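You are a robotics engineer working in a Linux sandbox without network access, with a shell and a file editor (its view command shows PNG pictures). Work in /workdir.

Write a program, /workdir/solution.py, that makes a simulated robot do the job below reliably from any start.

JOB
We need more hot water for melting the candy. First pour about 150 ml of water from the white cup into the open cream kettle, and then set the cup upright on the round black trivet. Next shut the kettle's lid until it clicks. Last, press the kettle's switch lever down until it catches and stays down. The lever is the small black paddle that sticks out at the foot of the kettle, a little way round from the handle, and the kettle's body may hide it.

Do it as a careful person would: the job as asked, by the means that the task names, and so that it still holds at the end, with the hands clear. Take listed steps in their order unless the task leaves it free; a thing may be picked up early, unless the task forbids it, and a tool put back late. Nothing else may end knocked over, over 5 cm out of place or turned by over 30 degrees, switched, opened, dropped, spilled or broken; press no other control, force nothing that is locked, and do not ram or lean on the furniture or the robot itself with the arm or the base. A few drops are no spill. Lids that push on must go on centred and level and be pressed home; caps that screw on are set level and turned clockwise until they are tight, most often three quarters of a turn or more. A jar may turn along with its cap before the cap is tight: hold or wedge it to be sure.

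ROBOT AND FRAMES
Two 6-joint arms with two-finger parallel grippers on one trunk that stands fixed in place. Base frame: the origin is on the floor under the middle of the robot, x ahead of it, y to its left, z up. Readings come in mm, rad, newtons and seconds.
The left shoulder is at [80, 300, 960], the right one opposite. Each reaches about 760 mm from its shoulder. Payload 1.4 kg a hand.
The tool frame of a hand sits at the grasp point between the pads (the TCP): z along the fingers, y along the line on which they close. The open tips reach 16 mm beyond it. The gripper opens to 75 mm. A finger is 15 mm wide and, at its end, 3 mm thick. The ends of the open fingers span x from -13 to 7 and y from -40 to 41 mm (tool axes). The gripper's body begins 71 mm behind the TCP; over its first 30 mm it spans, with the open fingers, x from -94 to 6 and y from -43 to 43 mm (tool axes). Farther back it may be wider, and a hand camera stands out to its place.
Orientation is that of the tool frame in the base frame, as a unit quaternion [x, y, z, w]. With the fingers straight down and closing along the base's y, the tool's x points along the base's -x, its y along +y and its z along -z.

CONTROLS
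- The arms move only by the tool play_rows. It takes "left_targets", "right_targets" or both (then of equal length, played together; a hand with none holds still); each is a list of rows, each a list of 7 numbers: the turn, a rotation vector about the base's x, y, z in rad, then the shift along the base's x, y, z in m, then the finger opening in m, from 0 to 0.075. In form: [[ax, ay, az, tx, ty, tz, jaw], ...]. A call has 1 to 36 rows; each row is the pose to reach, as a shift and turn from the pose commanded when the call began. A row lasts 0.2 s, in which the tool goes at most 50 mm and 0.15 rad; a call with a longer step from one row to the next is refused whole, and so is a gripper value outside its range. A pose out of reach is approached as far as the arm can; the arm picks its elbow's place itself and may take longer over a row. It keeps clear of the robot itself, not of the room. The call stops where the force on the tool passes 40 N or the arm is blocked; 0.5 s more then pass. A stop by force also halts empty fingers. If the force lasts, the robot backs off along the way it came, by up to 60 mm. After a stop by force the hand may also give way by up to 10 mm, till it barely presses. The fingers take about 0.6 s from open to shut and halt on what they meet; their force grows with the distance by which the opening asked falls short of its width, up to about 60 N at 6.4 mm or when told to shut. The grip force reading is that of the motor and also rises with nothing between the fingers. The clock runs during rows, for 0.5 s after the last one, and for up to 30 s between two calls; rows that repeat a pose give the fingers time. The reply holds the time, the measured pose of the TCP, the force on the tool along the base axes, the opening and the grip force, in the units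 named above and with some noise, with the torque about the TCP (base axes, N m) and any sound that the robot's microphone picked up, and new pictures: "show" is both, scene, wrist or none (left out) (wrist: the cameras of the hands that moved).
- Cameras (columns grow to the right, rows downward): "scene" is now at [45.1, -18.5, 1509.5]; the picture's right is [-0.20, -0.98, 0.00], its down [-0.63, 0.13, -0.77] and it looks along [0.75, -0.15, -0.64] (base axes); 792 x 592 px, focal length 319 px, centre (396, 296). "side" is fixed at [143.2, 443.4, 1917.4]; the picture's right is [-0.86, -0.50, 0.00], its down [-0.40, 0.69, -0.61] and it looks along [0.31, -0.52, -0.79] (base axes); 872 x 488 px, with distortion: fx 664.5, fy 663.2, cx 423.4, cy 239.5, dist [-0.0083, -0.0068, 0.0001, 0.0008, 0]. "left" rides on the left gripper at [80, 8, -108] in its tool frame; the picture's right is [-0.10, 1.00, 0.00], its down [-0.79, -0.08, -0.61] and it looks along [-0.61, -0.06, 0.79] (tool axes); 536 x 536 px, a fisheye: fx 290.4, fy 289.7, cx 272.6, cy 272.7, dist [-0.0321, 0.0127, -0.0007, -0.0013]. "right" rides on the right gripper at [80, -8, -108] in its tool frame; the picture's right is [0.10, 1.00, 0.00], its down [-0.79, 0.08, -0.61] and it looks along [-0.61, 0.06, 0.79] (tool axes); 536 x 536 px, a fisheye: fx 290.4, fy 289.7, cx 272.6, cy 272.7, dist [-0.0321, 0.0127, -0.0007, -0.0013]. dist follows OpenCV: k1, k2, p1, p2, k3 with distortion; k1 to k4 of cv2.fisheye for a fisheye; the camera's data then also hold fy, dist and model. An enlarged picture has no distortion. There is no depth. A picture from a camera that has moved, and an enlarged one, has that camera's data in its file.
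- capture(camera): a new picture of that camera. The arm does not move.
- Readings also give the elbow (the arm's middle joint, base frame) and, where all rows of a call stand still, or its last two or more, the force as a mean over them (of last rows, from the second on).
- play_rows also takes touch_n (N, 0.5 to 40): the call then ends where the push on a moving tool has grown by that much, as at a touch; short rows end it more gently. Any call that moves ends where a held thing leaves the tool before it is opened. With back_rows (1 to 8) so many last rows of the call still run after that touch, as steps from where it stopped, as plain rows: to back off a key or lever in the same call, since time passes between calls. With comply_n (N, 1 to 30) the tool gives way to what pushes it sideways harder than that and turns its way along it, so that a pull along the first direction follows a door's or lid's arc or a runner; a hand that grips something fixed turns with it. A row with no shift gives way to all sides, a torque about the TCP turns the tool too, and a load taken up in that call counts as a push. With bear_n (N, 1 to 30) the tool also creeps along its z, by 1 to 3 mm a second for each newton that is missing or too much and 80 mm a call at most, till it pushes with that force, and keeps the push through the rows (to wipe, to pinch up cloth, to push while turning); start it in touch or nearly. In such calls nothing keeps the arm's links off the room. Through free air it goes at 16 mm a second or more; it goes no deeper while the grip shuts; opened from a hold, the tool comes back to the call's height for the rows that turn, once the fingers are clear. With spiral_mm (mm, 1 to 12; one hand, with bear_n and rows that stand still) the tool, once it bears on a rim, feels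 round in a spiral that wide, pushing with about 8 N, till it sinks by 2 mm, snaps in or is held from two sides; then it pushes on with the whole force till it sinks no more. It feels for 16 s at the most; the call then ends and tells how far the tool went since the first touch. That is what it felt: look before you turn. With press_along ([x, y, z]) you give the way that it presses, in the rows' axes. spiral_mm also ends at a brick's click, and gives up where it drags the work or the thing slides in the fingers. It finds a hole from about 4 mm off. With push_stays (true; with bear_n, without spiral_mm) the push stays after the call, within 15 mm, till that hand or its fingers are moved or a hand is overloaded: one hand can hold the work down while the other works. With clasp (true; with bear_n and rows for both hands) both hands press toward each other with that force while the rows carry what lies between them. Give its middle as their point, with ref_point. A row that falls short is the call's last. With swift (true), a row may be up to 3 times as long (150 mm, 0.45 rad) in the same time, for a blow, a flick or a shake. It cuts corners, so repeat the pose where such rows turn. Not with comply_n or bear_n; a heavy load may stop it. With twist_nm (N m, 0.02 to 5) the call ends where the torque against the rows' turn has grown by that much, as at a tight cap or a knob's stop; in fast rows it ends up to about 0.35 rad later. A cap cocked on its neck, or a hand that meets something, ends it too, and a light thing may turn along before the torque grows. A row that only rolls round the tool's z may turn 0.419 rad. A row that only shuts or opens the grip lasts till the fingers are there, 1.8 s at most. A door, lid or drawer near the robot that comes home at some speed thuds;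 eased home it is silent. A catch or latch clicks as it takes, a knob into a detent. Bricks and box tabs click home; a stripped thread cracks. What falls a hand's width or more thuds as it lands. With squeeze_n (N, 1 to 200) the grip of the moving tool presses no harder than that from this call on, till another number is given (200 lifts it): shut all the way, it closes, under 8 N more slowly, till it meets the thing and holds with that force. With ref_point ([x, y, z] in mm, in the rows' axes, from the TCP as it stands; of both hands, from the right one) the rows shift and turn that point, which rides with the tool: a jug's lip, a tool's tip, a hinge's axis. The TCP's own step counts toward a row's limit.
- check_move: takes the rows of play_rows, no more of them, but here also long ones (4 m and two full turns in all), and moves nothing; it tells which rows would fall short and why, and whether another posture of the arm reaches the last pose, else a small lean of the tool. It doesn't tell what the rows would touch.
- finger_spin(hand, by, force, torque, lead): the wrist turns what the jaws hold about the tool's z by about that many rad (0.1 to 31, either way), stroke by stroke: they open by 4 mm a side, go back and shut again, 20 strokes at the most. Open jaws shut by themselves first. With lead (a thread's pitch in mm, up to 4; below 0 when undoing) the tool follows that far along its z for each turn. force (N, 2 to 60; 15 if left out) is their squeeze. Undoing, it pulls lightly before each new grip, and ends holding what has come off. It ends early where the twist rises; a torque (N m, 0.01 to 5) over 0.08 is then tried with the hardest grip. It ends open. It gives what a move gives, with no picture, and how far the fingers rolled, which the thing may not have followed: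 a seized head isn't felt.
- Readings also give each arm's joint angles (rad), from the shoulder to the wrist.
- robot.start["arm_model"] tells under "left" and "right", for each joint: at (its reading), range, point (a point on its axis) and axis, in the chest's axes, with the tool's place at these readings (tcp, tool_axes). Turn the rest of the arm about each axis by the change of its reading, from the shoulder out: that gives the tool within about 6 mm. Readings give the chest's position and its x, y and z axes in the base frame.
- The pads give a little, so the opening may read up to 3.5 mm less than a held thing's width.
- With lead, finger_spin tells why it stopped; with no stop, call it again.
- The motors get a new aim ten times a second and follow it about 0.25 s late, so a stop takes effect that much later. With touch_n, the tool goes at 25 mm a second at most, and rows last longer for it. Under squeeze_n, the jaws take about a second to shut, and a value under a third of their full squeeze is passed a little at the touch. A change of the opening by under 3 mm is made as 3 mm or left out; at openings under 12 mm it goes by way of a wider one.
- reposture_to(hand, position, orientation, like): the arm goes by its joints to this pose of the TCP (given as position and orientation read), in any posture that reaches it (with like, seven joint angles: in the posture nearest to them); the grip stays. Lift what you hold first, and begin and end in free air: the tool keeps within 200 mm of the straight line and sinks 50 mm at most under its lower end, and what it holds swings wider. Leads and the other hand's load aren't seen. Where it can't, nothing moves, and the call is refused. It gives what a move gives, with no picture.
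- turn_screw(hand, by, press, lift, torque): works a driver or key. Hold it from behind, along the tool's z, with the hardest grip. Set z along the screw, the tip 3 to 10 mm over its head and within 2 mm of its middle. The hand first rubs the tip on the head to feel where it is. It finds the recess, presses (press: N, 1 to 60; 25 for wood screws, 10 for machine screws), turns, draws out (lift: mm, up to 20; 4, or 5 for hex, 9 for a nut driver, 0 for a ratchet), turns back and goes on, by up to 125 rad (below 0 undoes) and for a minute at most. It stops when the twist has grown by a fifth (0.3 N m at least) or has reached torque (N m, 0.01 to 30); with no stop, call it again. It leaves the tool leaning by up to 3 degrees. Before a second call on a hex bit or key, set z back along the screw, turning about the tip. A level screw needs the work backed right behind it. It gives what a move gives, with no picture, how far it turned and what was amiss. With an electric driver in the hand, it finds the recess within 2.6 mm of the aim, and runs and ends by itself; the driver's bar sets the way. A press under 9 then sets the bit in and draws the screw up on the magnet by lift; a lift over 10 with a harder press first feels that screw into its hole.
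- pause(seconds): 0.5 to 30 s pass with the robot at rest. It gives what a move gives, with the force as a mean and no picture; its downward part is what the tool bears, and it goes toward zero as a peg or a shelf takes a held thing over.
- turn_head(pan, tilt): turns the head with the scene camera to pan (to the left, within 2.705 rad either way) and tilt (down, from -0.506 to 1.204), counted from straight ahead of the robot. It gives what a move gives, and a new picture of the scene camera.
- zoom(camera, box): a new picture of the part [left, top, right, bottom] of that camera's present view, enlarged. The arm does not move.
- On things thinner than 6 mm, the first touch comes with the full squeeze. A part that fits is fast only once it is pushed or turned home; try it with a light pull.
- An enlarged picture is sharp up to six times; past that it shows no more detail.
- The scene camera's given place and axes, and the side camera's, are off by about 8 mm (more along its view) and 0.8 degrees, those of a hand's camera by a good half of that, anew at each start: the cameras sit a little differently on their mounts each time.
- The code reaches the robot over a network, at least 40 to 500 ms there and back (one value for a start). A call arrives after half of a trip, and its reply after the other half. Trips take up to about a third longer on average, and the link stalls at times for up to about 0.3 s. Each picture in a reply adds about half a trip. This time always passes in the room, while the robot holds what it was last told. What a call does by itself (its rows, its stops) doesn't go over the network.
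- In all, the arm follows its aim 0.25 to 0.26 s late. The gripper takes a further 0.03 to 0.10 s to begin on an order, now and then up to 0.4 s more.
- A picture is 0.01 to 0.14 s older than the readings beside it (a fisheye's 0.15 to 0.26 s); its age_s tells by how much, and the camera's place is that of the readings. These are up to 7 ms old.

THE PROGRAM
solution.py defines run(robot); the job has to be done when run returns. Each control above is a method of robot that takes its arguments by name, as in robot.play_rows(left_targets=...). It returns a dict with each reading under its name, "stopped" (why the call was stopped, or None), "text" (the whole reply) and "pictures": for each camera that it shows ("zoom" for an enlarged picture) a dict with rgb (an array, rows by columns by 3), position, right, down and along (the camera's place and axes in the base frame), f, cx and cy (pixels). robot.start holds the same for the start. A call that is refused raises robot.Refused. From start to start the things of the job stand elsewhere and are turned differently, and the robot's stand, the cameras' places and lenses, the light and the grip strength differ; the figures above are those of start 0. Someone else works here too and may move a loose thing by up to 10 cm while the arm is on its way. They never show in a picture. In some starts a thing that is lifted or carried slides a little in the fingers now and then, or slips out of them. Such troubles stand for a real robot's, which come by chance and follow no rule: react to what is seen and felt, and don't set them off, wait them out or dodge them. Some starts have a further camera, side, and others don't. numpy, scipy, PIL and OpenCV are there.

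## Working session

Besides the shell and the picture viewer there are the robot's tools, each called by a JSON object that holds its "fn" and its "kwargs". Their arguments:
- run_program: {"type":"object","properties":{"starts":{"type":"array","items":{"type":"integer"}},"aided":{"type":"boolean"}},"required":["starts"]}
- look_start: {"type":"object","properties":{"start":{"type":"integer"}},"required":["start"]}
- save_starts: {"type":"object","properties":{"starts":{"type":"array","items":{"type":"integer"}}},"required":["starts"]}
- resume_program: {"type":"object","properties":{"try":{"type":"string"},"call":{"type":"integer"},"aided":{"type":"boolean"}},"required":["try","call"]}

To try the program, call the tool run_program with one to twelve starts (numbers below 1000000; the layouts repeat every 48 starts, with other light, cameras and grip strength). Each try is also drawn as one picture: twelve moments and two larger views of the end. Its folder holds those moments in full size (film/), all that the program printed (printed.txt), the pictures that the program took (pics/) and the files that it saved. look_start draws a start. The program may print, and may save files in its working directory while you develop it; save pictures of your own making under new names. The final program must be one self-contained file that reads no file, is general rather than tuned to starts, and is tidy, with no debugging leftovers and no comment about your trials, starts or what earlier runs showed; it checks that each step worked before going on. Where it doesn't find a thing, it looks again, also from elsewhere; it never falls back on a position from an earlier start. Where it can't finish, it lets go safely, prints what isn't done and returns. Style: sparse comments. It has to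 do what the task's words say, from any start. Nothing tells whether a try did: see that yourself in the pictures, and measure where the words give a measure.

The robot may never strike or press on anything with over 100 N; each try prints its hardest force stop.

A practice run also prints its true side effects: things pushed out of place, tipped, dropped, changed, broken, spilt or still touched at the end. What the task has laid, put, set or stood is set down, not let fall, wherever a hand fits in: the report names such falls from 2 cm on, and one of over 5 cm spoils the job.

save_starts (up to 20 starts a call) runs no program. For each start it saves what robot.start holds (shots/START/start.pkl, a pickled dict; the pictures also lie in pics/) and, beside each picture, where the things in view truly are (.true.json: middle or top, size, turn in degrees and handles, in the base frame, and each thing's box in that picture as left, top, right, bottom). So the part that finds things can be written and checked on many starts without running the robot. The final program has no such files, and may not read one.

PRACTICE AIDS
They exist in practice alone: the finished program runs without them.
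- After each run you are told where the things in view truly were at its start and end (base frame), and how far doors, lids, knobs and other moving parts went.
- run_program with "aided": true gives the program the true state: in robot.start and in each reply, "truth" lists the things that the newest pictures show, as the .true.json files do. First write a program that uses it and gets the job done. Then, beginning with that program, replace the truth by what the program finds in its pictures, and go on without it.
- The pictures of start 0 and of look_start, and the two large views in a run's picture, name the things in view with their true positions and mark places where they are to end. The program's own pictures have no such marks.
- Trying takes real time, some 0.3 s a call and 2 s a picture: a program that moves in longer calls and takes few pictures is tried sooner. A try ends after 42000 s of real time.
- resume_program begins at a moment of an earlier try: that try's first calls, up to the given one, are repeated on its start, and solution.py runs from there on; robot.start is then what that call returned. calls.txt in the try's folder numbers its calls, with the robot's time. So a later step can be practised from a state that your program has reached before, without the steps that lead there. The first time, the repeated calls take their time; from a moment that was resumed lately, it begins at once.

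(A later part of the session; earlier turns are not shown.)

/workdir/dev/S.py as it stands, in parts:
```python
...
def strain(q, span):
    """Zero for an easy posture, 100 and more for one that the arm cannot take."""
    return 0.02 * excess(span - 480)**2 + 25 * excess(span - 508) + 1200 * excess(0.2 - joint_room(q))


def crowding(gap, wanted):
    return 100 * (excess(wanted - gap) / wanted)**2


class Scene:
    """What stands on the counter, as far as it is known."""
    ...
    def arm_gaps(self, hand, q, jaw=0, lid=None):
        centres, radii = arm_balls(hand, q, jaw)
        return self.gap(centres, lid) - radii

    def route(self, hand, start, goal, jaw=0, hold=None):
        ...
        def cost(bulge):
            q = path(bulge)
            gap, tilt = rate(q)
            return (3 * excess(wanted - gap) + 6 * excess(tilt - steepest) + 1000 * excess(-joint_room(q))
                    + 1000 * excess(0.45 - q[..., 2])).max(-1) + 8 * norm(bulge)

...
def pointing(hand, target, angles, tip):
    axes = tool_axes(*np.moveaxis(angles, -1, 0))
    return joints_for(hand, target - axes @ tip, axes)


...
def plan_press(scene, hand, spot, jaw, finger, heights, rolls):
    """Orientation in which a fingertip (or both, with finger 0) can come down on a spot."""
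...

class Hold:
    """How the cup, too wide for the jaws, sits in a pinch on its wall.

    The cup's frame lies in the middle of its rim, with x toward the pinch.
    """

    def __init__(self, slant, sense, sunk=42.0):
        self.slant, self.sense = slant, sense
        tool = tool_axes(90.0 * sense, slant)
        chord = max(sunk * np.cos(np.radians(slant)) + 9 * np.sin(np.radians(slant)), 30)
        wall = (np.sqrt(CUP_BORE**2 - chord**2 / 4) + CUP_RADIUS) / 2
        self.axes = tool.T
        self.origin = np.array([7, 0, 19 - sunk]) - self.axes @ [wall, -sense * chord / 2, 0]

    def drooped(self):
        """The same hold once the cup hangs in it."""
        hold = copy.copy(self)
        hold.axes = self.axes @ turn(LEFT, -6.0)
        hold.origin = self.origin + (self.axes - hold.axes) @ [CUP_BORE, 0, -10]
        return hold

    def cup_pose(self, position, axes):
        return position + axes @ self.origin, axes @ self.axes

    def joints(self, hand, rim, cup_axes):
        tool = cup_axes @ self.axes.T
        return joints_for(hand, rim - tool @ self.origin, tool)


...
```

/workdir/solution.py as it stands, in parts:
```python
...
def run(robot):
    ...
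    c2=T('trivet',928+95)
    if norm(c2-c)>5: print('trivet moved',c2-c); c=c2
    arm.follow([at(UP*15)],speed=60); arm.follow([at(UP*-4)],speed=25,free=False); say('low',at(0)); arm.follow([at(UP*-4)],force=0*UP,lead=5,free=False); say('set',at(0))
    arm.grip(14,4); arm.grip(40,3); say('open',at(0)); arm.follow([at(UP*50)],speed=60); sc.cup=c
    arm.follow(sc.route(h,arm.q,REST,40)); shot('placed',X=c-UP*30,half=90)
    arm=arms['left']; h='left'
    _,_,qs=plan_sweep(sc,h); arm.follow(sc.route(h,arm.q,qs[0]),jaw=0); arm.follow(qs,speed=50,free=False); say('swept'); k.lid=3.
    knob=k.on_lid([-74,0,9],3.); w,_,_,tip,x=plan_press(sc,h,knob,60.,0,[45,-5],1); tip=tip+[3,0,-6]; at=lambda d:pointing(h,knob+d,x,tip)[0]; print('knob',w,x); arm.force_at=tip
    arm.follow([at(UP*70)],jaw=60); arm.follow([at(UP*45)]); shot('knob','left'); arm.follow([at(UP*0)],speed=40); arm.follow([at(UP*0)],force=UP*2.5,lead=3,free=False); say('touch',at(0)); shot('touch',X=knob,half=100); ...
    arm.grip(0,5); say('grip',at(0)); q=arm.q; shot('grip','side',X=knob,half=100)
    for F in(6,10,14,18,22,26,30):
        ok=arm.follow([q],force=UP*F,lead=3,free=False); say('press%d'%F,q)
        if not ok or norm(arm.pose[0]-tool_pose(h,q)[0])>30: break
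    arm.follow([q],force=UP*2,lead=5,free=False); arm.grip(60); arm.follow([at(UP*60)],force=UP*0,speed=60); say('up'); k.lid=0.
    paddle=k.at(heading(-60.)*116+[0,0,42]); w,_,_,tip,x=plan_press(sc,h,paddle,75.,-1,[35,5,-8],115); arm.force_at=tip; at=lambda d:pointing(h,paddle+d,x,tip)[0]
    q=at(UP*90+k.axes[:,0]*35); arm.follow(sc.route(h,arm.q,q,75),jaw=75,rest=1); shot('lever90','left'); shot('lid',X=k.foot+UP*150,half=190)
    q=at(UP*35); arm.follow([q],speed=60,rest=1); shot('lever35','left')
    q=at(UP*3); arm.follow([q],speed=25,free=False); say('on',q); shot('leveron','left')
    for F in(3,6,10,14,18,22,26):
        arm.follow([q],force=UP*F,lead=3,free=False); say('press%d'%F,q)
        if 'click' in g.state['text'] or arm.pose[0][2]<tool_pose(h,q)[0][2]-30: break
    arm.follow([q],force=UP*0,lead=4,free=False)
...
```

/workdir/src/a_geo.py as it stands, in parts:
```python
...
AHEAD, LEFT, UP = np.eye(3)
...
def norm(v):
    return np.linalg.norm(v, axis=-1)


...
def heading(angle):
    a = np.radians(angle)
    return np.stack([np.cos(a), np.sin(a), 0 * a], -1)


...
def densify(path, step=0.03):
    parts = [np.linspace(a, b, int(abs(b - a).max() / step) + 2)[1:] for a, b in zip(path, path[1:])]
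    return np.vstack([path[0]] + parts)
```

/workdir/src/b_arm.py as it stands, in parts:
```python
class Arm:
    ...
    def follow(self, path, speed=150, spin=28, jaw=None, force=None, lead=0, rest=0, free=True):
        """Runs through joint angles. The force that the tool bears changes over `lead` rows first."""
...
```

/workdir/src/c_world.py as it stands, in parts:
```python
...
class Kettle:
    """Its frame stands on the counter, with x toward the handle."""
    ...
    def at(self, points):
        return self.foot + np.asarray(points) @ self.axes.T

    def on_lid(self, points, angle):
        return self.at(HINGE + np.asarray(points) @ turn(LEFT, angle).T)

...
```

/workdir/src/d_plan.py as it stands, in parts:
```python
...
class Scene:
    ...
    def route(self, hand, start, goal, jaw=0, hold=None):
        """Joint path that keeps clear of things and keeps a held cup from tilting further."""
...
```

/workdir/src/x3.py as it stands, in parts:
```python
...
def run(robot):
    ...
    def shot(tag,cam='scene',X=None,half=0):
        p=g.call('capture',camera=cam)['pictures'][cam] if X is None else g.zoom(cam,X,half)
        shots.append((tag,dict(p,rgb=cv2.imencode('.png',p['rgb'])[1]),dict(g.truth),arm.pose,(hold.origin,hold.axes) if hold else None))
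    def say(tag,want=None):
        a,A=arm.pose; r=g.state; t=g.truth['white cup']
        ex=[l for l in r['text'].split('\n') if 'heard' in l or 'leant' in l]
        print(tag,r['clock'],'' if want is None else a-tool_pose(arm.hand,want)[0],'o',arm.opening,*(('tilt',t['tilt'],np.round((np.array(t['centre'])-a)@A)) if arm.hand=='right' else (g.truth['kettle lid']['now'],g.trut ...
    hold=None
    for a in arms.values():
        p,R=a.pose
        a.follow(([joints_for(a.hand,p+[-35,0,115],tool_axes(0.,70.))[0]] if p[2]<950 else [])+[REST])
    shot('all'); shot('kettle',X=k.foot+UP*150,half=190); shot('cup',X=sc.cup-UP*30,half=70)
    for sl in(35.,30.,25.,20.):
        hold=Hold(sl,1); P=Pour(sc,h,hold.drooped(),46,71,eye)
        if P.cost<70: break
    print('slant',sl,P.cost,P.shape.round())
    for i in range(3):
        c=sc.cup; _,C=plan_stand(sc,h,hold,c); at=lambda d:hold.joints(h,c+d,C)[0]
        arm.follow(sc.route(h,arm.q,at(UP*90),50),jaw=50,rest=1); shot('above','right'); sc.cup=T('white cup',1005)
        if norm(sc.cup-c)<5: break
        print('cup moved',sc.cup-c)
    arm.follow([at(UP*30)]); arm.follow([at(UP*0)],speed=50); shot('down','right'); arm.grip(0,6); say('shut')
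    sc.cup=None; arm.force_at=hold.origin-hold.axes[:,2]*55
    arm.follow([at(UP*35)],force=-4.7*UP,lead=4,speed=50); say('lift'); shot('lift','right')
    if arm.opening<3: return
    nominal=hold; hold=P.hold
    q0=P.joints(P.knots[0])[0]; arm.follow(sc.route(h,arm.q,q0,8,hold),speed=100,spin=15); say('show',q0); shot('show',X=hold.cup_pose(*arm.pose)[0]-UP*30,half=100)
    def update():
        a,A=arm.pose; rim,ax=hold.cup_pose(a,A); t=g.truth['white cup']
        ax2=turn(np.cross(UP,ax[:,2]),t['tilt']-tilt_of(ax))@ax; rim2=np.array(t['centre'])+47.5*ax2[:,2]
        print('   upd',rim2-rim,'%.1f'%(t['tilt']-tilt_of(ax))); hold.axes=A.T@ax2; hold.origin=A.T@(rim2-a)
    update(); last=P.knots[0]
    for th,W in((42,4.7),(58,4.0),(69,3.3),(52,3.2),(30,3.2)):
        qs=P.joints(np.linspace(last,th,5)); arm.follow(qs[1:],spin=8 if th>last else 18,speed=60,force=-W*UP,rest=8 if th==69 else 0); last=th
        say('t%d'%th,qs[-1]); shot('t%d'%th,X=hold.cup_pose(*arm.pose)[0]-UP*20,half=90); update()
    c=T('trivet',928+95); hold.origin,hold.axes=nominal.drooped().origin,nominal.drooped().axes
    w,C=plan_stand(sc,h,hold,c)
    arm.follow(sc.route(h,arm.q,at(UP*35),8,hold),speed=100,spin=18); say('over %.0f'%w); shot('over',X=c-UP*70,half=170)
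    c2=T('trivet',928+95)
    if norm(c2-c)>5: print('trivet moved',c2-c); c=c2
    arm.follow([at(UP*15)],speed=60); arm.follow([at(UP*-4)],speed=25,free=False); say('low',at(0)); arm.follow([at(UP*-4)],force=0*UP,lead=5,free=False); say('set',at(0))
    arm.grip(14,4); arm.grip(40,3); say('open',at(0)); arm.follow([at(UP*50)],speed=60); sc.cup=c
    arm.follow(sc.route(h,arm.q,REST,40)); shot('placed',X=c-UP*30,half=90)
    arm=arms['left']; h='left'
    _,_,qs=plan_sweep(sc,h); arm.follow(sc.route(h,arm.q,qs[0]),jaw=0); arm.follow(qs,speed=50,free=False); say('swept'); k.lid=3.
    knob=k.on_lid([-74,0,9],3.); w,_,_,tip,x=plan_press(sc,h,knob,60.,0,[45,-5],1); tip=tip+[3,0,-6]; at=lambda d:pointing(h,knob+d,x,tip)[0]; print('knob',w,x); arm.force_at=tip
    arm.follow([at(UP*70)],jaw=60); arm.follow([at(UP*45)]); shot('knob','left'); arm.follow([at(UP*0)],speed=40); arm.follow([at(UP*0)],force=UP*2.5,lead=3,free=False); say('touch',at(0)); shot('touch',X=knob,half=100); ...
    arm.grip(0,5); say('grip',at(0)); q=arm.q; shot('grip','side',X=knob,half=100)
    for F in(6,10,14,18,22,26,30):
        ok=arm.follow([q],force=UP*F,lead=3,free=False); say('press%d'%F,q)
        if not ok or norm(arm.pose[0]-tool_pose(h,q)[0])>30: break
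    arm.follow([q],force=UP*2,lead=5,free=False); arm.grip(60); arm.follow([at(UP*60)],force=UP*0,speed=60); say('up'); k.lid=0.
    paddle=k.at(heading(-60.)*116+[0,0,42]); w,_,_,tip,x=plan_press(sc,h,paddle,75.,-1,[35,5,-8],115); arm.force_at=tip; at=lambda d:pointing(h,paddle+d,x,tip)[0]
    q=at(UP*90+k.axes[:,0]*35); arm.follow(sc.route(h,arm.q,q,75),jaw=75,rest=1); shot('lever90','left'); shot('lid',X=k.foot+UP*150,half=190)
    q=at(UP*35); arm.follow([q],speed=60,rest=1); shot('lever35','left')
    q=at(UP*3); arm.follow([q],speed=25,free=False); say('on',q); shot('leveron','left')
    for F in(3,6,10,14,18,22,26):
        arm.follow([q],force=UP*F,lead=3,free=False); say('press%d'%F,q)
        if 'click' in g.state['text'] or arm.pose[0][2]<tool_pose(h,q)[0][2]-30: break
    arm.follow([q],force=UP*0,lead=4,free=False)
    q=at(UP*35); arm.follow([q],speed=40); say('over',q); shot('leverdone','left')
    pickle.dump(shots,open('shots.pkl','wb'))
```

View /workdir/v/a.png

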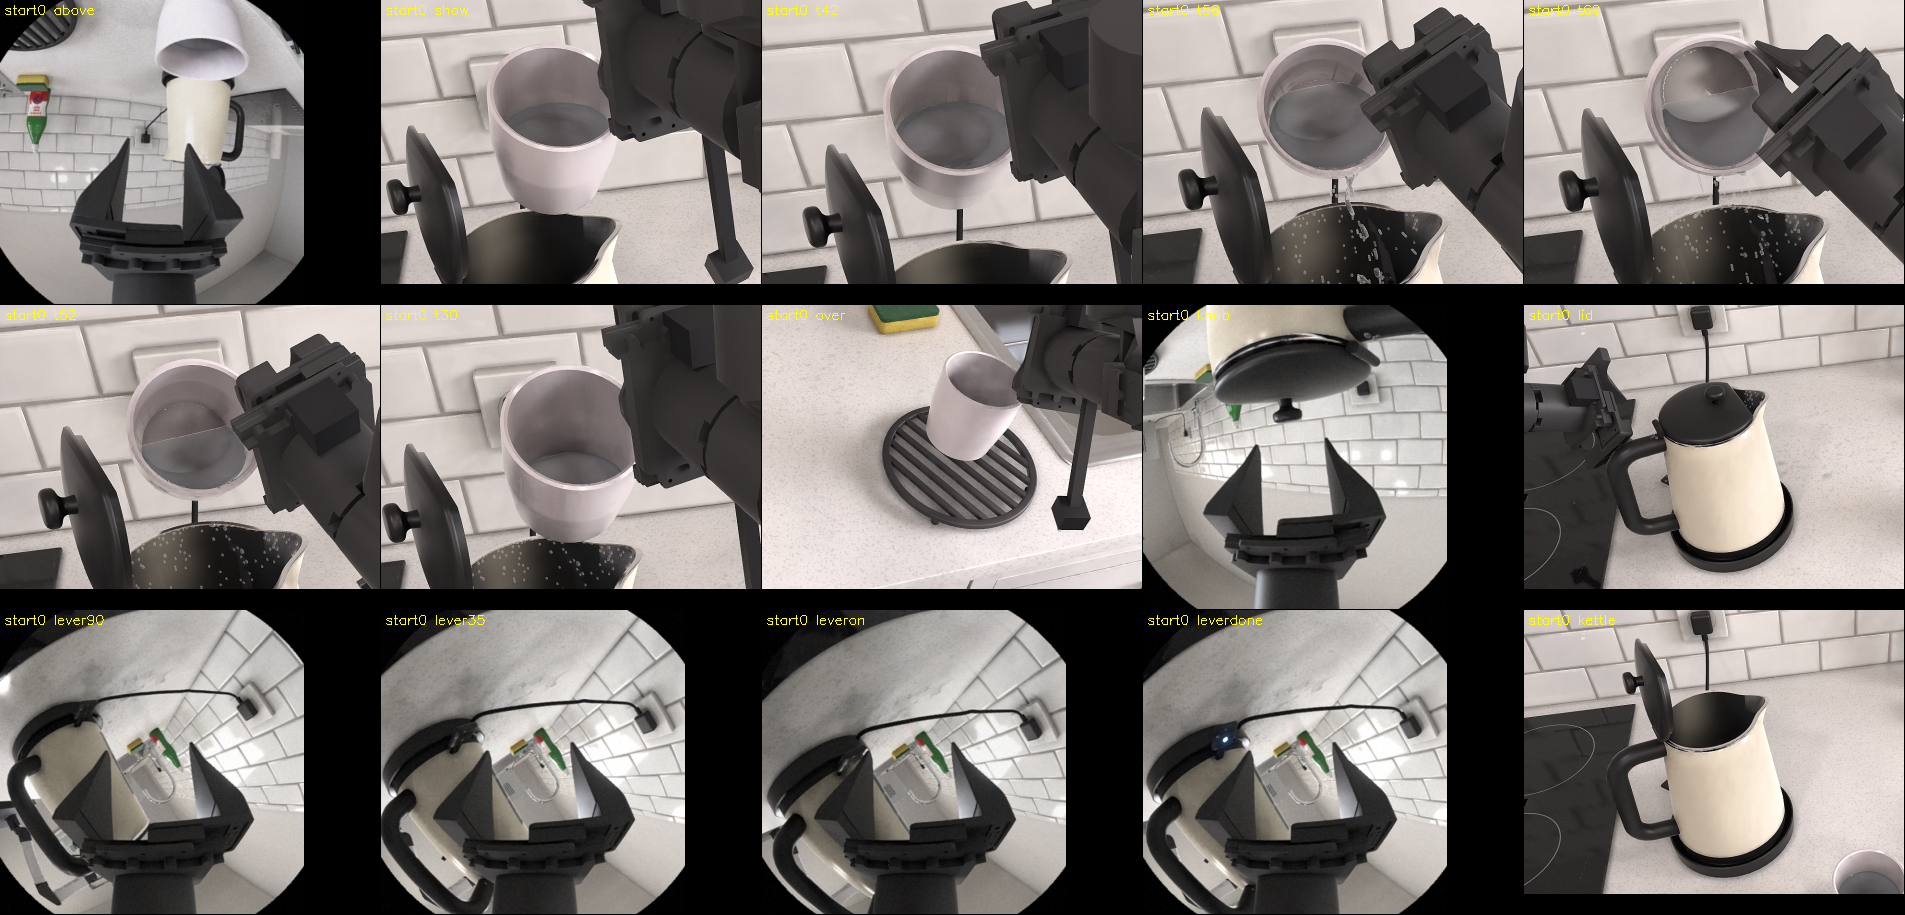

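```bash
cd /workdir/src; python3 - <<'E'
s=open('x3.py').read()
s=s.replace("    print('slant',sl,P.cost,P.shape.round())\n","""    V={399:(-20,82,8),403:(10,60,8),391:(-5,110,8),379:(10,82,20),450:(-5,70,3)}.get(int(sc.cup[0])); SP=8
    if V: P.shape[[6,8]]=V[0]; P.shape[11]=V[1]; P.shape[12]=V[1]-26+(V[1]<65)*12; SP=V[2]
    print('slant',sl,P.cost,P.shape.round(),V)
""").replace("spin=8 if","spin=SP if")
s=s.replace("for F in(6,10,14,18,22,26,30):","for F in(6,10,12,14,16,18,20,22,24):").replace("if not ok or norm","if not ok or 'click' in g.state['text'] or norm")
s=s.replace("say('press%d'%F,q)","('click' in g.state['text']) and say('press%d'%F,q)").replace("print('   upd'","0 and print('   upd'")
s=s.replace("q=at(UP*90+k.axes[:,0]*35); arm.follow(sc.route(h,arm.q,q,75),jaw=75,rest=1)","q=at(UP*70+k.axes[:,0]*45); q1=at(UP*130+k.axes[:,0]*110-AHEAD*40); arm.follow([*sc.route(h,arm.q,q1,75),q],jaw=75,rest=1)")
s=s.replace("        print(tag,r['clock']","        if tag in('lift','t42','t69','set','on','grip') or 'press' in tag: print(tag,r['clock']")
open('x4.py','w').write(s)
E
cat a_geo.py b_arm.py c_world.py d_plan.py x_rig.py x4.py > ../solution.py
```

```text
(no output)
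```

{"fn": "run_program", "kwargs": {"starts": [3,5,7,9,21], "aided": true}}

```text
start 3: the program crashed; ended at 98 s after 54 calls; force stops 0; side effects: none; picture: runs/017_start3/film.png
truly, at the start (base frame, mm): white cup middle [399.0, -149.0, 958.0], turned 136.0 degrees; kettle middle [550.0, 80.0, 1024.0], turned 110.0 degrees; trivet middle [542.0, -342.0, 919.0], turned 69.0 degrees; kettle lid middle [542.0, 100.0, 1182.0], turned to 82.0 degrees (shut 0.0, open 82.0); kettle switch middle [633.0, 135.0, 948.0], turned to 0.0 degrees (shut 0.0, open 14.0); hob four zone key middle [422.0, 393.0, 916.0], slid to -0.0 (shut 0.0, open 2.0); hob three zone key middle [422.0, 433.0, 916.0], slid to -0.0 (shut 0.0, open 2.0); oven temperature dial middle [315.0, 353.0, 816.0], turned to -0.0 degrees (shut 0.0, open 260.0); hob two zone key middle [422.0, 473.0, 916.0], slid to -0.0 (shut 0.0, open 2.0); hob one zone key middle [422.0, 513.0, 916.0], slid to -0.0 (shut 0.0, open 2.0); hob plus key middle [422.0, 573.0, 916.0], slid to -0.0 (shut 0.0, open 2.0); hob minus key middle [422.0, 613.0, 916.0], slid to -0.0 (shut 0.0, open 2.0); kettle base middle [561.0, 50.0, 921.0], turned -71.0 degrees; hob power key middle [422.0, 653.0, 916.0], slid to -0.0 (shut 0.0, open 2.0); oven mode dial middle [315.0, 693.0, 816.0], turned to -0.0 degrees (shut 0.0, open 270.0)
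truly, at the end (base frame, mm): white cup middle [545.0, -337.0, 976.0], turned 103.0 degrees; kettle middle [550.0, 80.0, 1024.0], turned 110.0 degrees; trivet middle [542.0, -342.0, 919.0], turned 69.0 degrees; kettle lid middle [559.0, 53.0, 1125.0], turned to -0.0 degrees (shut 0.0, open 82.0); kettle switch middle [633.0, 135.0, 948.0], turned to 0.0 degrees (shut 0.0, open 14.0); kettle base middle [561.0, 50.0, 921.0], turned -71.0 degrees; kettle base cord middle [783.0, 79.0, 970.0]; kettle base plug middle [923.0, 70.0, 1070.0], turned -90.0 degrees
truly, parts that move: kettle lid turns from 0 (shut) to 82 (open) degrees: 82 at the start, -0 to 82 on the way, -0 at the end; kettle switch turns from 0 (shut) to 14 (open) degrees: 0 at the start, 0 to 0 on the way, 0 at the end; hob four zone key slides from 0 (shut) to 2 (open) mm: -0 at the start, -0 to -0 on the way, -0 at the end; hob three zone key slides from 0 (shut) to 2 (open) mm: -0 at the start, -0 to -0 on the way, -0 at the end; oven temperature dial turns from 0 (shut) to 260 (open) degrees: -0 at the start, -0 to -0 on the way, -0 at the end; hob two zone key slides from 0 (shut) to 2 (open) mm: -0 at the start, -0 to -0 on the way, -0 at the end; hob one zone key slides from 0 (shut) to 2 (open) mm: -0 at the start, -0 to -0 on the way, -0 at the end; hob plus key slides from 0 (shut) to 2 (open) mm: -0 at the start, -0 to -0 on the way, -0 at the end
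slant 35.0 38.48793750345663 [-183.  -73.   25.   43.  -53.  -39.  -20.  -16.  -20.  -16.  103.   82.   56.   37.] (-20, 82, 8)
lift 19.7  o 9.5 tilt 2 [39. 37. 21.]
t42 28.7 [-0.5  0.3 -0.5] o 9.5 tilt 41 [43. 36. 22.]
t69 38.1 [-3.  -2.6  7.9] o 9.4 tilt 69 [42. 43. 19.]
set 56.2 [ 1.8  0.1 -0.6] o 9.3 tilt 5 [36. 37. 20.]
knob 40.36084284147798 [-27.5  24.9  -1. ]
grip 85.0 [1.  0.8 2.1] o 22.5 2.6 0.0 [0. 0. 0.]
press16 91.9 [ 0.1  1.7 -9.3] o 22.5 -0.0 0.0 [0. 0. 0.] heard: click
Traceback (most recent call last):
  File "solution.py", line 588, in run
    q=at(UP*70+k.axes[:,0]*45); q1=at(UP*130+k.axes[:,0]*110-AHEAD*40); arm.follow([*sc.route(h,arm.q,q1,75),q],jaw=75,rest=1); shot('lever90','left'); shot('lid',X=k.foot+UP*150,half=190)
                                                                                     ~~~~~~~~^^^^^^^^^^^^^^^
  File "solution.py", line 365, in route
    raise Trouble(f"no free way for the {hand} arm")
<run_path>.Trouble: no free way for the left arm

start 5: the program crashed; ended at 118 s after 55 calls; force stops 0; side effects: none; picture: runs/017_start5/film.png
truly, at the start (base frame, mm): white cup middle [403.0, -141.0, 958.0], turned 89.0 degrees; kettle middle [550.0, 80.0, 1024.0], turned 110.0 degrees; trivet middle [460.0, -335.0, 919.0], turned 60.0 degrees; kettle lid middle [542.0, 100.0, 1182.0], turned to 82.0 degrees (shut 0.0, open 82.0); kettle switch middle [633.0, 135.0, 948.0], turned to 0.0 degrees (shut 0.0, open 14.0); hob four zone key middle [422.0, 393.0, 916.0], slid to -0.0 (shut 0.0, open 2.0); hob three zone key middle [422.0, 433.0, 916.0], slid to -0.0 (shut 0.0, open 2.0); oven temperature dial middle [315.0, 353.0, 816.0], turned to 0.0 degrees (shut 0.0, open 260.0); hob two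 zone key middle [422.0, 473.0, 916.0], slid to -0.0 (shut 0.0, open 2.0); hob one zone key middle [422.0, 513.0, 916.0], slid to -0.0 (shut 0.0, open 2.0); hob plus key middle [422.0, 573.0, 916.0], slid to -0.0 (shut 0.0, open 2.0); hob minus key middle [422.0, 613.0, 916.0], slid to -0.0 (shut 0.0, open 2.0); kettle base middle [561.0, 50.0, 921.0], turned -71.0 degrees; hob power key middle [422.0, 653.0, 916.0], slid to -0.0 (shut 0.0, open 2.0); oven mode dial middle [315.0, 693.0, 816.0], turned to -0.0 degrees (shut 0.0, open 270.0)
truly, at the end (base frame, mm): white cup middle [462.0, -333.0, 976.0], turned 60.0 degrees; kettle middle [550.0, 80.0, 1024.0], turned 110.0 degrees; trivet middle [460.0, -335.0, 919.0], turned 60.0 degrees; kettle lid middle [559.0, 53.0, 1125.0], turned to -0.0 degrees (shut 0.0, open 82.0); kettle switch middle [633.0, 135.0, 948.0], turned to 0.0 degrees (shut 0.0, open 14.0); kettle base middle [561.0, 50.0, 921.0], turned -71.0 degrees; kettle base cord middle [783.0, 79.0, 970.0]; kettle base plug middle [923.0, 70.0, 1070.0], turned -90.0 degrees; hob four zone key middle [422.0, 393.0, 916.0], slid to -0.0 (shut 0.0, open 2.0)
truly, parts that move: kettle lid turns from 0 (shut) to 82 (open) degrees: 82 at the start, -0 to 82 on the way, -0 at the end; kettle switch turns from 0 (shut) to 14 (open) degrees: 0 at the start, 0 to 0 on the way, 0 at the end; hob four zone key slides from 0 (shut) to 2 (open) mm: -0 at the start, -0 to -0 on the way, -0 at the end; hob three zone key slides from 0 (shut) to 2 (open) mm: -0 at the start, -0 to -0 on the way, -0 at the end; oven temperature dial turns from 0 (shut) to 260 (open) degrees: 0 at the start, 0 to 0 on the way, 0 at the end; hob two zone key slides from 0 (shut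) to 2 (open) mm: -0 at the start, -0 to -0 on the way, -0 at the end; hob one zone key slides from 0 (shut) to 2 (open) mm: -0 at the start, -0 to -0 on the way, -0 at the end; hob plus key slides from 0 (shut) to 2 (open) mm: -0 at the start, -0 to -0 on the way, -0 at the end
slant 35.0 35.06984503688611 [-181.  -70.    9.   29.  -58.  -49.   10.  -14.   10.  -15.  104.   60.   46.   38.] (10, 60, 8)
lift 23.9  o 10.0 tilt 3 [39. 31. 20.]
t42 34.1 [-2.9 -0.7 -3. ] o 10.0 tilt 41 [47. 33. 20.]
t69 44.5 [-0.3 -1.7  2.5] o 10.0 tilt 69 [47. 43. 17.]
set 65.6 [ 1.8 -1.3 -0.6] o 9.9 tilt 4 [38. 36. 19.]
knob 40.36084284147798 [-27.5  24.9  -1. ]
grip 99.4 [3.  0.8 7.1] o 22.1 2.5 0.0 [0. 0. 0.]
press18 110.5 [ -1.1   0.5 -12.6] o 22.1 0.5 0.0 [0. 0. 0.] heard: click
Traceback (most recent call last):
  File "solution.py", line 588, in run
    q=at(UP*70+k.axes[:,0]*45); q1=at(UP*130+k.axes[:,0]*110-AHEAD*40); arm.follow([*sc.route(h,arm.q,q1,75),q],jaw=75,rest=1); shot('lever90','left'); shot('lid',X=k.foot+UP*150,half=190)
                                                                                     ~~~~~~~~^^^^^^^^^^^^^^^
  File "solution.py", line 365, in route
    raise Trouble(f"no free way for the {hand} arm")
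<run_path>.Trouble: no free way for the left arm

start 7: the program crashed; ended at 112 s after 53 calls; force stops 0; side effects: none; picture: runs/017_start7/film.png
truly, at the start (base frame, mm): white cup middle [391.0, -144.0, 958.0], turned 91.0 degrees; kettle middle [550.0, 80.0, 1024.0], turned 110.0 degrees; trivet middle [576.0, -228.0, 919.0], turned 10.0 degrees; kettle lid middle [542.0, 100.0, 1182.0], turned to 81.8 degrees (shut 0.0, open 82.0); kettle switch middle [632.0, 135.0, 948.0], turned to 0.0 degrees (shut 0.0, open 14.0); hob four zone key middle [422.0, 393.0, 916.0], slid to -0.0 (shut 0.0, open 2.0); hob three zone key middle [422.0, 433.0, 916.0], slid to -0.0 (shut 0.0, open 2.0); oven temperature dial middle [315.0, 353.0, 816.0], turned to 0.0 degrees (shut 0.0, open 260.0); hob two zone key middle [422.0, 473.0, 916.0], slid to -0.0 (shut 0.0, open 2.0); hob one zone key middle [422.0, 513.0, 916.0], slid to -0.0 (shut 0.0, open 2.0); hob plus key middle [422.0, 573.0, 916.0], slid to -0.0 (shut 0.0, open 2.0); hob minus key middle [422.0, 613.0, 916.0], slid to -0.0 (shut 0.0, open 2.0); kettle base middle [561.0, 50.0, 921.0], turned -71.0 degrees; hob power key middle [422.0, 653.0, 916.0], slid to -0.0 (shut 0.0, open 2.0); oven mode dial middle [315.0, 693.0, 816.0], turned to 0.0 degrees (shut 0.0, open 270.0)
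truly, at the end (base frame, mm): white cup middle [583.0, -217.0, 976.0], turned 66.0 degrees; kettle middle [550.0, 80.0, 1024.0], turned 110.0 degrees; trivet middle [576.0, -228.0, 919.0], turned 10.0 degrees; kettle lid middle [559.0, 53.0, 1125.0], turned to -0.0 degrees (shut 0.0, open 82.0); kettle switch middle [632.0, 135.0, 948.0], turned to 0.0 degrees (shut 0.0, open 14.0); kettle base middle [561.0, 50.0, 921.0], turned -71.0 degrees; kettle base cord middle [783.0, 78.0, 970.0]; kettle base plug middle [923.0, 70.0, 1070.0], turned -90.0 degrees; hob four zone key middle [422.0, 393.0, 916.0], slid to -0.0 (shut 0.0, open 2.0)
truly, parts that move: kettle lid turns from 0 (shut) to 82 (open) degrees: 81.8 at the start, -0 to 81.8 on the way, -0 at the end; kettle switch turns from 0 (shut) to 14 (open) degrees: 0 at the start, 0 to 0 on the way, 0 at the end; hob four zone key slides from 0 (shut) to 2 (open) mm: -0 at the start, -0 to -0 on the way, -0 at the end; hob three zone key slides from 0 (shut) to 2 (open) mm: -0 at the start, -0 to -0 on the way, -0 at the end; oven temperature dial turns from 0 (shut) to 260 (open) degrees: 0 at the start, 0 to 0 on the way, 0 at the end; hob two zone key slides from 0 (shut) to 2 (open) mm: -0 at the start, -0 to -0 on the way, -0 at the end; hob one zone key slides from 0 (shut) to 2 (open) mm: -0 at the start, -0 to -0 on the way, -0 at the end; hob plus key slides from 0 (shut) to 2 (open) mm: -0 at the start, -0 to -0 on the way, -0 at the end
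slant 35.0 32.56969016646258 [-185.  -76.  -10.    3.  -58.  -54.   -5.   -9.   -5.  -11.  105.  110.   84.   42.] (-5, 110, 8)
lift 23.6  o 6.1 tilt 2 [34. 43. 23.]
t42 34.4 [-1.9  0.   2.9] o 6.1 tilt 41 [28. 42. 20.]
t69 43.8 [-2.4 -2.   6.5] o 6.1 tilt 69 [24. 35. 22.]
set 64.5 [ 4.  -1.2 -1.9] o 6.1 tilt 5 [33. 43. 22.]
knob 40.36084284147798 [-27.5  24.9  -1. ]
grip 97.8 [ 2.3 -2.4  9.1] o 21.6 2.3 0.0 [0. 0. 0.]
press14 104.8 [-0.6 -0.7 -8.9] o 21.6 -0.0 0.0 [0. 0. 0.] heard: click
Traceback (most recent call last):
  File "solution.py", line 588, in run
    q=at(UP*70+k.axes[:,0]*45); q1=at(UP*130+k.axes[:,0]*110-AHEAD*40); arm.follow([*sc.route(h,arm.q,q1,75),q],jaw=75,rest=1); shot('lever90','left'); shot('lid',X=k.foot+UP*150,half=190)
                                                                                     ~~~~~~~~^^^^^^^^^^^^^^^
  File "solution.py", line 365, in route
    raise Trouble(f"no free way for the {hand} arm")
<run_path>.Trouble: no free way for the left arm

start 9: the program crashed; ended at 96 s after 55 calls; force stops 0; side effects: kettle lid is still touched; picture: runs/017_start9/film.png
truly, at the start (base frame, mm): white cup middle [379.0, -131.0, 958.0], turned -79.0 degrees; kettle middle [550.0, 80.0, 1024.0], turned 110.0 degrees; trivet middle [550.0, -307.0, 919.0], turned 80.0 degrees; kettle lid middle [542.0, 100.0, 1182.0], turned to 82.0 degrees (shut 0.0, open 82.0); kettle switch middle [633.0, 135.0, 948.0], turned to 0.0 degrees (shut 0.0, open 14.0); hob four zone key middle [422.0, 393.0, 916.0], slid to -0.0 (shut 0.0, open 2.0); hob three zone key middle [422.0, 433.0, 916.0], slid to -0.0 (shut 0.0, open 2.0); oven temperature dial middle [315.0, 353.0, 816.0], turned to -0.0 degrees (shut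 0.0, open 260.0); hob two zone key middle [422.0, 473.0, 916.0], slid to -0.0 (shut 0.0, open 2.0); hob one zone key middle [422.0, 513.0, 916.0], slid to -0.0 (shut 0.0, open 2.0); hob plus key middle [422.0, 573.0, 916.0], slid to -0.0 (shut 0.0, open 2.0); hob minus key middle [422.0, 613.0, 916.0], slid to -0.0 (shut 0.0, open 2.0); kettle base middle [561.0, 50.0, 921.0], turned -71.0 degrees; hob power key middle [422.0, 653.0, 916.0], slid to -0.0 (shut 0.0, open 2.0); oven mode dial middle [315.0, 693.0, 816.0], turned to -0.0 degrees (shut 0.0, open 270.0)
truly, at the end (base frame, mm): white cup middle [556.0, -292.0, 976.0], turned -108.0 degrees; kettle middle [550.0, 80.0, 1024.0], turned 110.0 degrees; trivet middle [550.0, -307.0, 919.0], turned 80.0 degrees; kettle lid middle [559.0, 53.0, 1125.0], turned to -0.0 degrees (shut 0.0, open 82.0); kettle switch middle [633.0, 135.0, 948.0], turned to 0.0 degrees (shut 0.0, open 14.0); kettle base middle [561.0, 50.0, 921.0], turned -71.0 degrees; kettle base cord middle [783.0, 79.0, 970.0]; kettle base plug middle [923.0, 70.0, 1070.0], turned -90.0 degrees; hob four zone key middle [422.0, 393.0, 916.0], slid to -0.0 (shut 0.0, open 2.0)
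truly, parts that move: kettle lid turns from 0 (shut) to 82 (open) degrees: 82 at the start, 0 to 82 on the way, -0 at the end; kettle switch turns from 0 (shut) to 14 (open) degrees: 0 at the start, 0 to 0 on the way, 0 at the end; hob four zone key slides from 0 (shut) to 2 (open) mm: -0 at the start, -0 to -0 on the way, -0 at the end; hob three zone key slides from 0 (shut) to 2 (open) mm: -0 at the start, -0 to -0 on the way, -0 at the end; oven temperature dial turns from 0 (shut) to 260 (open) degrees: -0 at the start, -0 to -0 on the way, -0 at the end; hob two zone key slides from 0 (shut) to 2 (open) mm: -0 at the start, -0 to -0 on the way, -0 at the end; hob one zone key slides from 0 (shut) to 2 (open) mm: -0 at the start, -0 to -0 on the way, -0 at the end; hob plus key slides from 0 (shut) to 2 (open) mm: -0 at the start, -0 to -0 on the way, -0 at the end
slant 35.0 39.0530420926648 [-178.  -75.   -3.   27.  -58.  -40.   10.  -14.   10.  -15.  112.   82.   56.   48.] (10, 82, 20)
lift 19.6  o 7.9 tilt 5 [33. 42. 22.]
t42 28.6 [-0.5 -1.8 -0.3] o 7.9 tilt 41 [38. 41. 22.]
t69 34.6 [-1.8 -0.4  3.1] o 7.6 tilt 67 [35. 51. 19.]
set 52.8 [ 0.1 -0.2 -2.3] o 7.6 tilt 11 [29. 42. 22.]
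knob 40.36084284147798 [-27.5  24.9  -1. ]
grip 81.5 [ 2.4 -1.4 11.4] o 21.4 2.5 0.0 [0. 0. 0.]
press18 90.1 [ -0.7  -0.5 -13.1] o 21.4 0.1 0.0 [0. 0. 0.] heard: click
Traceback (most recent call last):
  File "solution.py", line 588, in run
    q=at(UP*70+k.axes[:,0]*45); q1=at(UP*130+k.axes[:,0]*110-AHEAD*40); arm.follow([*sc.route(h,arm.q,q1,75),q],jaw=75,rest=1); shot('lever90','left'); shot('lid',X=k.foot+UP*150,half=190)
                                                                                     ~~~~~~~~^^^^^^^^^^^^^^^
  File "solution.py", line 365, in route
    raise Trouble(f"no free way for the {hand} arm")
<run_path>.Trouble: no free way for the left arm

start 21: the program crashed; ended at 140 s after 58 calls; force stops 0; side effects: spilled 5 ml or g; kettle lid is still touched; picture: runs/017_start21/film.png
truly, at the start (base frame, mm): white cup middle [450.0, -156.0, 958.0], turned -162.0 degrees; kettle middle [550.0, 80.0, 1024.0], turned 110.0 degrees; trivet middle [469.0, -333.0, 919.0], turned -175.0 degrees; kettle lid middle [542.0, 100.0, 1182.0], turned to 82.0 degrees (shut 0.0, open 82.0); kettle switch middle [633.0, 135.0, 948.0], turned to 0.0 degrees (shut 0.0, open 14.0); hob four zone key middle [422.0, 393.0, 916.0], slid to -0.0 (shut 0.0, open 2.0); hob three zone key middle [422.0, 433.0, 916.0], slid to -0.0 (shut 0.0, open 2.0); oven temperature dial middle [315.0, 353.0, 816.0], turned to 0.0 degrees (shut 0.0, open 260.0); hob two zone key middle [422.0, 473.0, 916.0], slid to -0.0 (shut 0.0, open 2.0); hob one zone key middle [422.0, 513.0, 916.0], slid to -0.0 (shut 0.0, open 2.0); hob plus key middle [422.0, 573.0, 916.0], slid to -0.0 (shut 0.0, open 2.0); hob minus key middle [422.0, 613.0, 916.0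], slid to -0.0 (shut 0.0, open 2.0); kettle base middle [561.0, 50.0, 921.0], turned -71.0 degrees; hob power key middle [422.0, 653.0, 916.0], slid to -0.0 (shut 0.0, open 2.0)
truly, at the end (base frame, mm): white cup middle [467.0, -321.0, 976.0], turned -180.0 degrees; kettle middle [550.0, 80.0, 1024.0], turned 110.0 degrees; trivet middle [469.0, -333.0, 919.0], turned -175.0 degrees; kettle lid middle [559.0, 53.0, 1125.0], turned to -0.0 degrees (shut 0.0, open 82.0); kettle switch middle [633.0, 135.0, 948.0], turned to 0.0 degrees (shut 0.0, open 14.0); kettle base middle [561.0, 50.0, 921.0], turned -71.0 degrees; kettle base cord middle [783.0, 79.0, 970.0]; kettle base plug middle [923.0, 70.0, 1070.0], turned -90.0 degrees; hob four zone key middle [422.0, 393.0, 916.0], slid to -0.0 (shut 0.0, open 2.0)
truly, parts that move: kettle lid turns from 0 (shut) to 82 (open) degrees: 82 at the start, -0 to 82 on the way, -0 at the end; kettle switch turns from 0 (shut) to 14 (open) degrees: 0 at the start, 0 to 0 on the way, 0 at the end; hob four zone key slides from 0 (shut) to 2 (open) mm: -0 at the start, -0 to -0 on the way, -0 at the end; hob three zone key slides from 0 (shut) to 2 (open) mm: -0 at the start, -0 to -0 on the way, -0 at the end; oven temperature dial turns from 0 (shut) to 260 (open) degrees: 0 at the start, 0 to 0 on the way, 0 at the end; hob two zone key slides from 0 (shut) to 2 (open) mm: -0 at the start, -0 to -0 on the way, -0 at the end; hob one zone key slides from 0 (shut) to 2 (open) mm: -0 at the start, -0 to -0 on the way, -0 at the end; hob plus key slides from 0 (shut) to 2 (open) mm: -0 at the start, -0 to -0 on the way, -0 at the end
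slant 35.0 38.419569010860826 [-182.  -78.  -13.   42.   18.  -59.   -5.  -16.   -5.  -13.   57.   70.   44.   38.] (-5, 70, 3)
lift 24.8  o 10.6 tilt 1 [38. 37. 16.]
t42 38.8 [ 4.   0.9 -9.9] o 10.6 tilt 41 [45. 36. 19.]
t69 62.9 [-0.2  1.3 -3.1] o 10.6 tilt 66 [42. 47. 15.]
set 85.4 [-1.2  0.9 -4. ] o 10.2 tilt 8 [32. 39. 17.]
knob 40.36084284147798 [-27.5  24.9  -1. ]
grip 119.0 [-0.3 -6.4 19.8] o 21.8 2.3 0.0 [0. 0. 0.]
press20 132.0 [ -2.   -2.  -13.3] o 21.8 -0.0 0.0 [0. 0. 0.] heard: click
Traceback (most recent call last):
  File "solution.py", line 588, in run
    q=at(UP*70+k.axes[:,0]*45); q1=at(UP*130+k.axes[:,0]*110-AHEAD*40); arm.follow([*sc.route(h,arm.q,q1,75),q],jaw=75,rest=1); shot('lever90','left'); shot('lid',X=k.foot+UP*150,half=190)
                                                                                     ~~~~~~~~^^^^^^^^^^^^^^^
  File "solution.py", line 365, in route
    raise Trouble(f"no free way for the {hand} arm")
<run_path>.Trouble: no free way for the left arm
```

```bash
cd /workdir; python3 -c "
import cv2,numpy as np
a=[cv2.imread(f'runs/017_start{n}/film.png')[600:] for n in (9,21)]
cv2.imwrite('v/a.png',cv2.resize(np.hstack(a),None,fx=.7,fy=.7))"; tail -4 runs/017_start21/calls.txt | cut -c1-250
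```

```text
55 132.0 s play_rows
56 134.3 s play_rows
57 136.3 s play_rows
58 139.4 s play_rows
```

View /workdir/v/a.png

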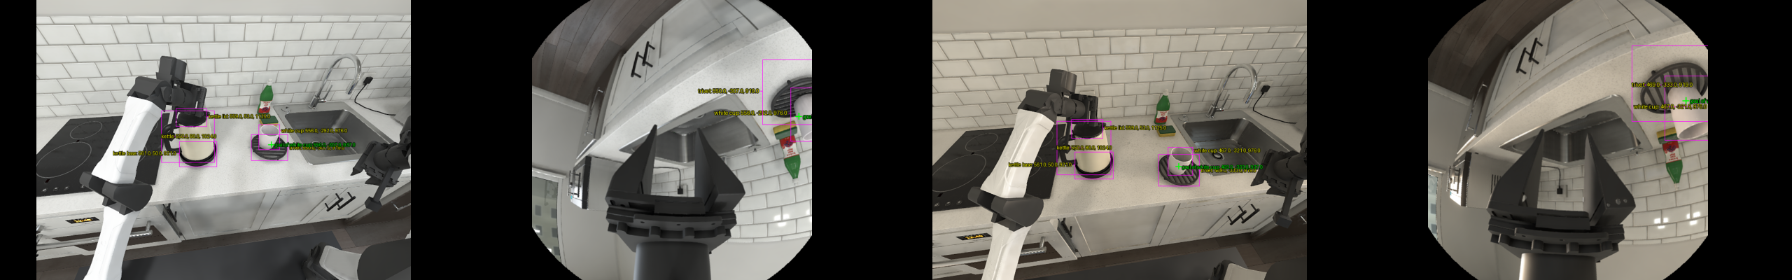

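```bash
cd /workdir/src; python3 - <<'E'
s=open('x3.py').read()
s=s.replace("for F in(6,10,14,18,22,26,30):","for F in(8,12,14,16,18,20,22,24):").replace("if not ok or norm","if not ok or 'click' in g.state['text'] or norm")
s=s.replace("say('press%d'%F,q)","('click' in g.state['text']) and say('press%d'%F,q)").replace("print('   upd'","0 and print('   upd'").replace("print('knob',w,x); ","").replace("P.cost,P.shape.round())","int(P.cost))")
s=s.replace("q=at(UP*90+k.axes[:,0]*35); arm.follow(sc.route(h,arm.q,q,75),jaw=75,rest=1); shot('lever90','left'); shot('lid',X=k.foot+UP*150,half=190)","arm.follow(sc.route(h,arm.q,REST,60)); shot('lid',X=k.foot+UP*150,half=190); q=at(UP*65-heading(x[0])*45); q1=at(UP*90-heading(x[0])*130); arm.follow([*sc.route(h,arm.q,q1,75),q],jaw=75,rest=1); shot('lever90','left')")
s=s.replace("        print(tag,r['clock']","        if tag in('lift','set','on') or 'press' in tag: print(tag")
s=s.replace("((42,4.7),(58,4.0),(69,3.3),(52,3.2),(30,3.2))","((38,4.7),(66+int(K[1]+c[0])%7,3.3),(55,3.2),(45,3.2),(30,3.2))").replace("spin=8 if","spin=16 if").replace("rest=8 if th==69","rest=8 if th>60")
s=s.replace("    if arm.opening<3: return\n","    if arm.opening<3: pickle.dump(shots,open('shots.pkl','wb')); return\n").replace("; shot('grip','side',X=knob,half=100)","").replace("shot('touch',X=knob,half=100); ","").replace("; shot('down','right')","")
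open('x4.py','w').write(s)
E
cat a_geo.py b_arm.py c_world.py d_plan.py x_rig.py x4.py > ../solution.py; cd ../dev; cat > t12.py <<'E'
from S import *
np.set_printoptions(precision=0,suppress=True,linewidth=170)
REST=np.array([-0.75,-0.3,1.75,1.15,np.pi/2,0]); h='left'
for K in [(561,50),(561,150),(611,0),(611,100),(611,200),(661,50)]:
    sc=Scene(); k=sc.kettle=Kettle([*K,910],110,0.)
    knob=k.on_lid([-74,0,9],3.); w,_,_,tip,x=plan_press(sc,h,knob,60.,0,[45,-5],1); q,d=pointing(h,knob+UP*60,x,tip+[3,0,-6]); print(K,'knob',x,d.round(),end=' ')
    r=sc.route(h,q,REST,60); print(sc.arm_gaps(h,r,60).min().round(),end=' ')
    P=k.at(heading(-60.)*116+[0,0,42]); w,_,_,tip,x=plan_press(sc,h,P,75.,-1,[35,5,-8],115)
    q,d=pointing(h,P+np.array([UP*90-heading(x[0])*130,UP*65-heading(x[0])*45,UP*35]),x,tip); print('lever',x,d,sc.arm_gaps(h,densify(q),75).min().round(),end=' ')
    r=sc.route(h,REST,q[0],75); print(sc.arm_gaps(h,r,75).min().round())
E
cd ../src; sed -i 's/1000 \* excess(0.45 - q\[..., 2\])/1000 * excess(min(0.5, start[2], goal[2]) - q[..., 2])/' d_plan.py; cat a_geo.py b_arm.py c_world.py d_plan.py > ../dev/S.py; cat a_geo.py b_arm.py c_world.py d_plan.py x_rig.py x4.py > ../solution.py; cd ../dev; python3 t12.py
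```

```text
(561, 50) knob [-26.  24.   1.] 518.0 45.0 lever [-58.  28.  33.] [471. 483. 489.] 22.0 69.0
(561, 150) knob [-17.  28.   1.] 508.0 47.0 lever [-57.  27.  35.] [500. 493. 490.] 18.0 67.0
(611, 0) knob [-29.  14.   1.] 524.0 53.0 lever [-50.  23.  35.] [451. 486. 504.] 9.0 55.0
(611, 100) knob [-21.  22.   1.] 523.0 44.0 lever [-51.  23.  35.] [472. 490. 500.] 9.0 55.0
(611, 200) knob [-12.  25.   1.] 518.0 46.0 lever [-48.  21.  37.] [492. 496. 500.] 3.0 51.0
(661, 50) knob [-24.  10.   1.] 525.0 42.0 lever [-39.  18.  35.] [438. 485. 508.] -10.0 34.0
```

```bash
cd /workdir/src; python3 - <<'E'
s=open('d_plan.py').read()
s=s.replace('''class Hold:''','''def plan_hover(scene, hand, spot, jaw, tip, angles, height):
    """Offset from a spot to a free place above it, from which the hand can move in straight."""
    offsets = np.array([(x, y, height) for x in range(-60, 61, 10) for y in range(-60, 61, 10)], float)
    q, span = pointing(hand, spot + offsets, angles, tip)
    cost = strain(q, span) + crowding(scene.arm_gaps(hand, q, jaw).min(-1), 55) + 0.1 * norm(offsets)
    return offsets[cost.argmin()]


class Hold:''')
open('d_plan.py','w').write(s)
s=open('x4.py').read()
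s=s.replace("60.,0,[45,-5],1)","60.,0,[20,-5],1)").replace("arm.follow([at(UP*70)],jaw=60); arm.follow([at(UP*45)]);","hv=plan_hover(sc,h,knob,60,tip,x,50); arm.follow(sc.route(h,arm.q,at(hv),60),jaw=60,rest=1);").replace("arm.follow([at(UP*0)],speed=40);","arm.follow([at(UP*20),at(UP*0)],speed=40);").replace("arm.follow([at(UP*60)],force","arm.follow([at(UP*20),at(hv)],force")
s=s.replace("q=at(UP*65-heading(x[0])*45); q1=at(UP*90-heading(x[0])*130); arm.follow([*sc.route(h,arm.q,q1,75),q],jaw=75,rest=1)","q=at(plan_hover(sc,h,paddle,75,tip,x,70)); arm.follow(sc.route(h,arm.q,q,75),jaw=75,rest=1)")
open('x4.py','w').write(s)
s=open('../dev/t12.py').read()
s=s.replace("[45,-5]","[20,-5]").replace("knob+UP*60","knob+plan_hover(sc,h,knob,60,tip,x,50)").replace("[UP*90-heading(x[0])*130,UP*65-heading(x[0])*45,UP*35]","[hv:=plan_hover(sc,h,P,75,tip,x,70),UP*35]").replace("'lever',x,","'lever',x,hv,")
open('../dev/t12.py','w').write(s)
E
cat a_geo.py b_arm.py c_world.py d_plan.py > ../dev/S.py; cat a_geo.py b_arm.py c_world.py d_plan.py x_rig.py x4.py > ../solution.py; cd ../dev; python3 t12.py
```

```text
(561, 50) knob [-27.  28.   0.] 487.0 48.0 lever [-58.  28.  33.] [-20.  60.  70.] [491. 489.] 27.0 41.0
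(561, 150) knob [-16.  31.   1.] 485.0 45.0 lever [-57.  27.  35.] [-20.  60.  70.] [507. 490.] 24.0 40.0
(611, 0) knob [-29.  18.   1.] 488.0 53.0 lever [-50.  23.  35.] [-10.  60.  70.] [504. 504.] 19.0 42.0
(611, 100) knob [-20.  25.   1.] 488.0 49.0 lever [-51.  23.  35.] [-20.  60.  70.] [504. 500.] 17.0 35.0
(611, 200) knob [-11.  28.   1.] 486.0 55.0 lever [-48.  21.  37.] [-40.  60.  70.] [500. 500.] 6.0 21.0
(661, 50) knob [-23.  14.   1.] 488.0 54.0 lever [-39.  18.  35.] [-20.  60.  70.] [500. 508.] 6.0 25.0
```

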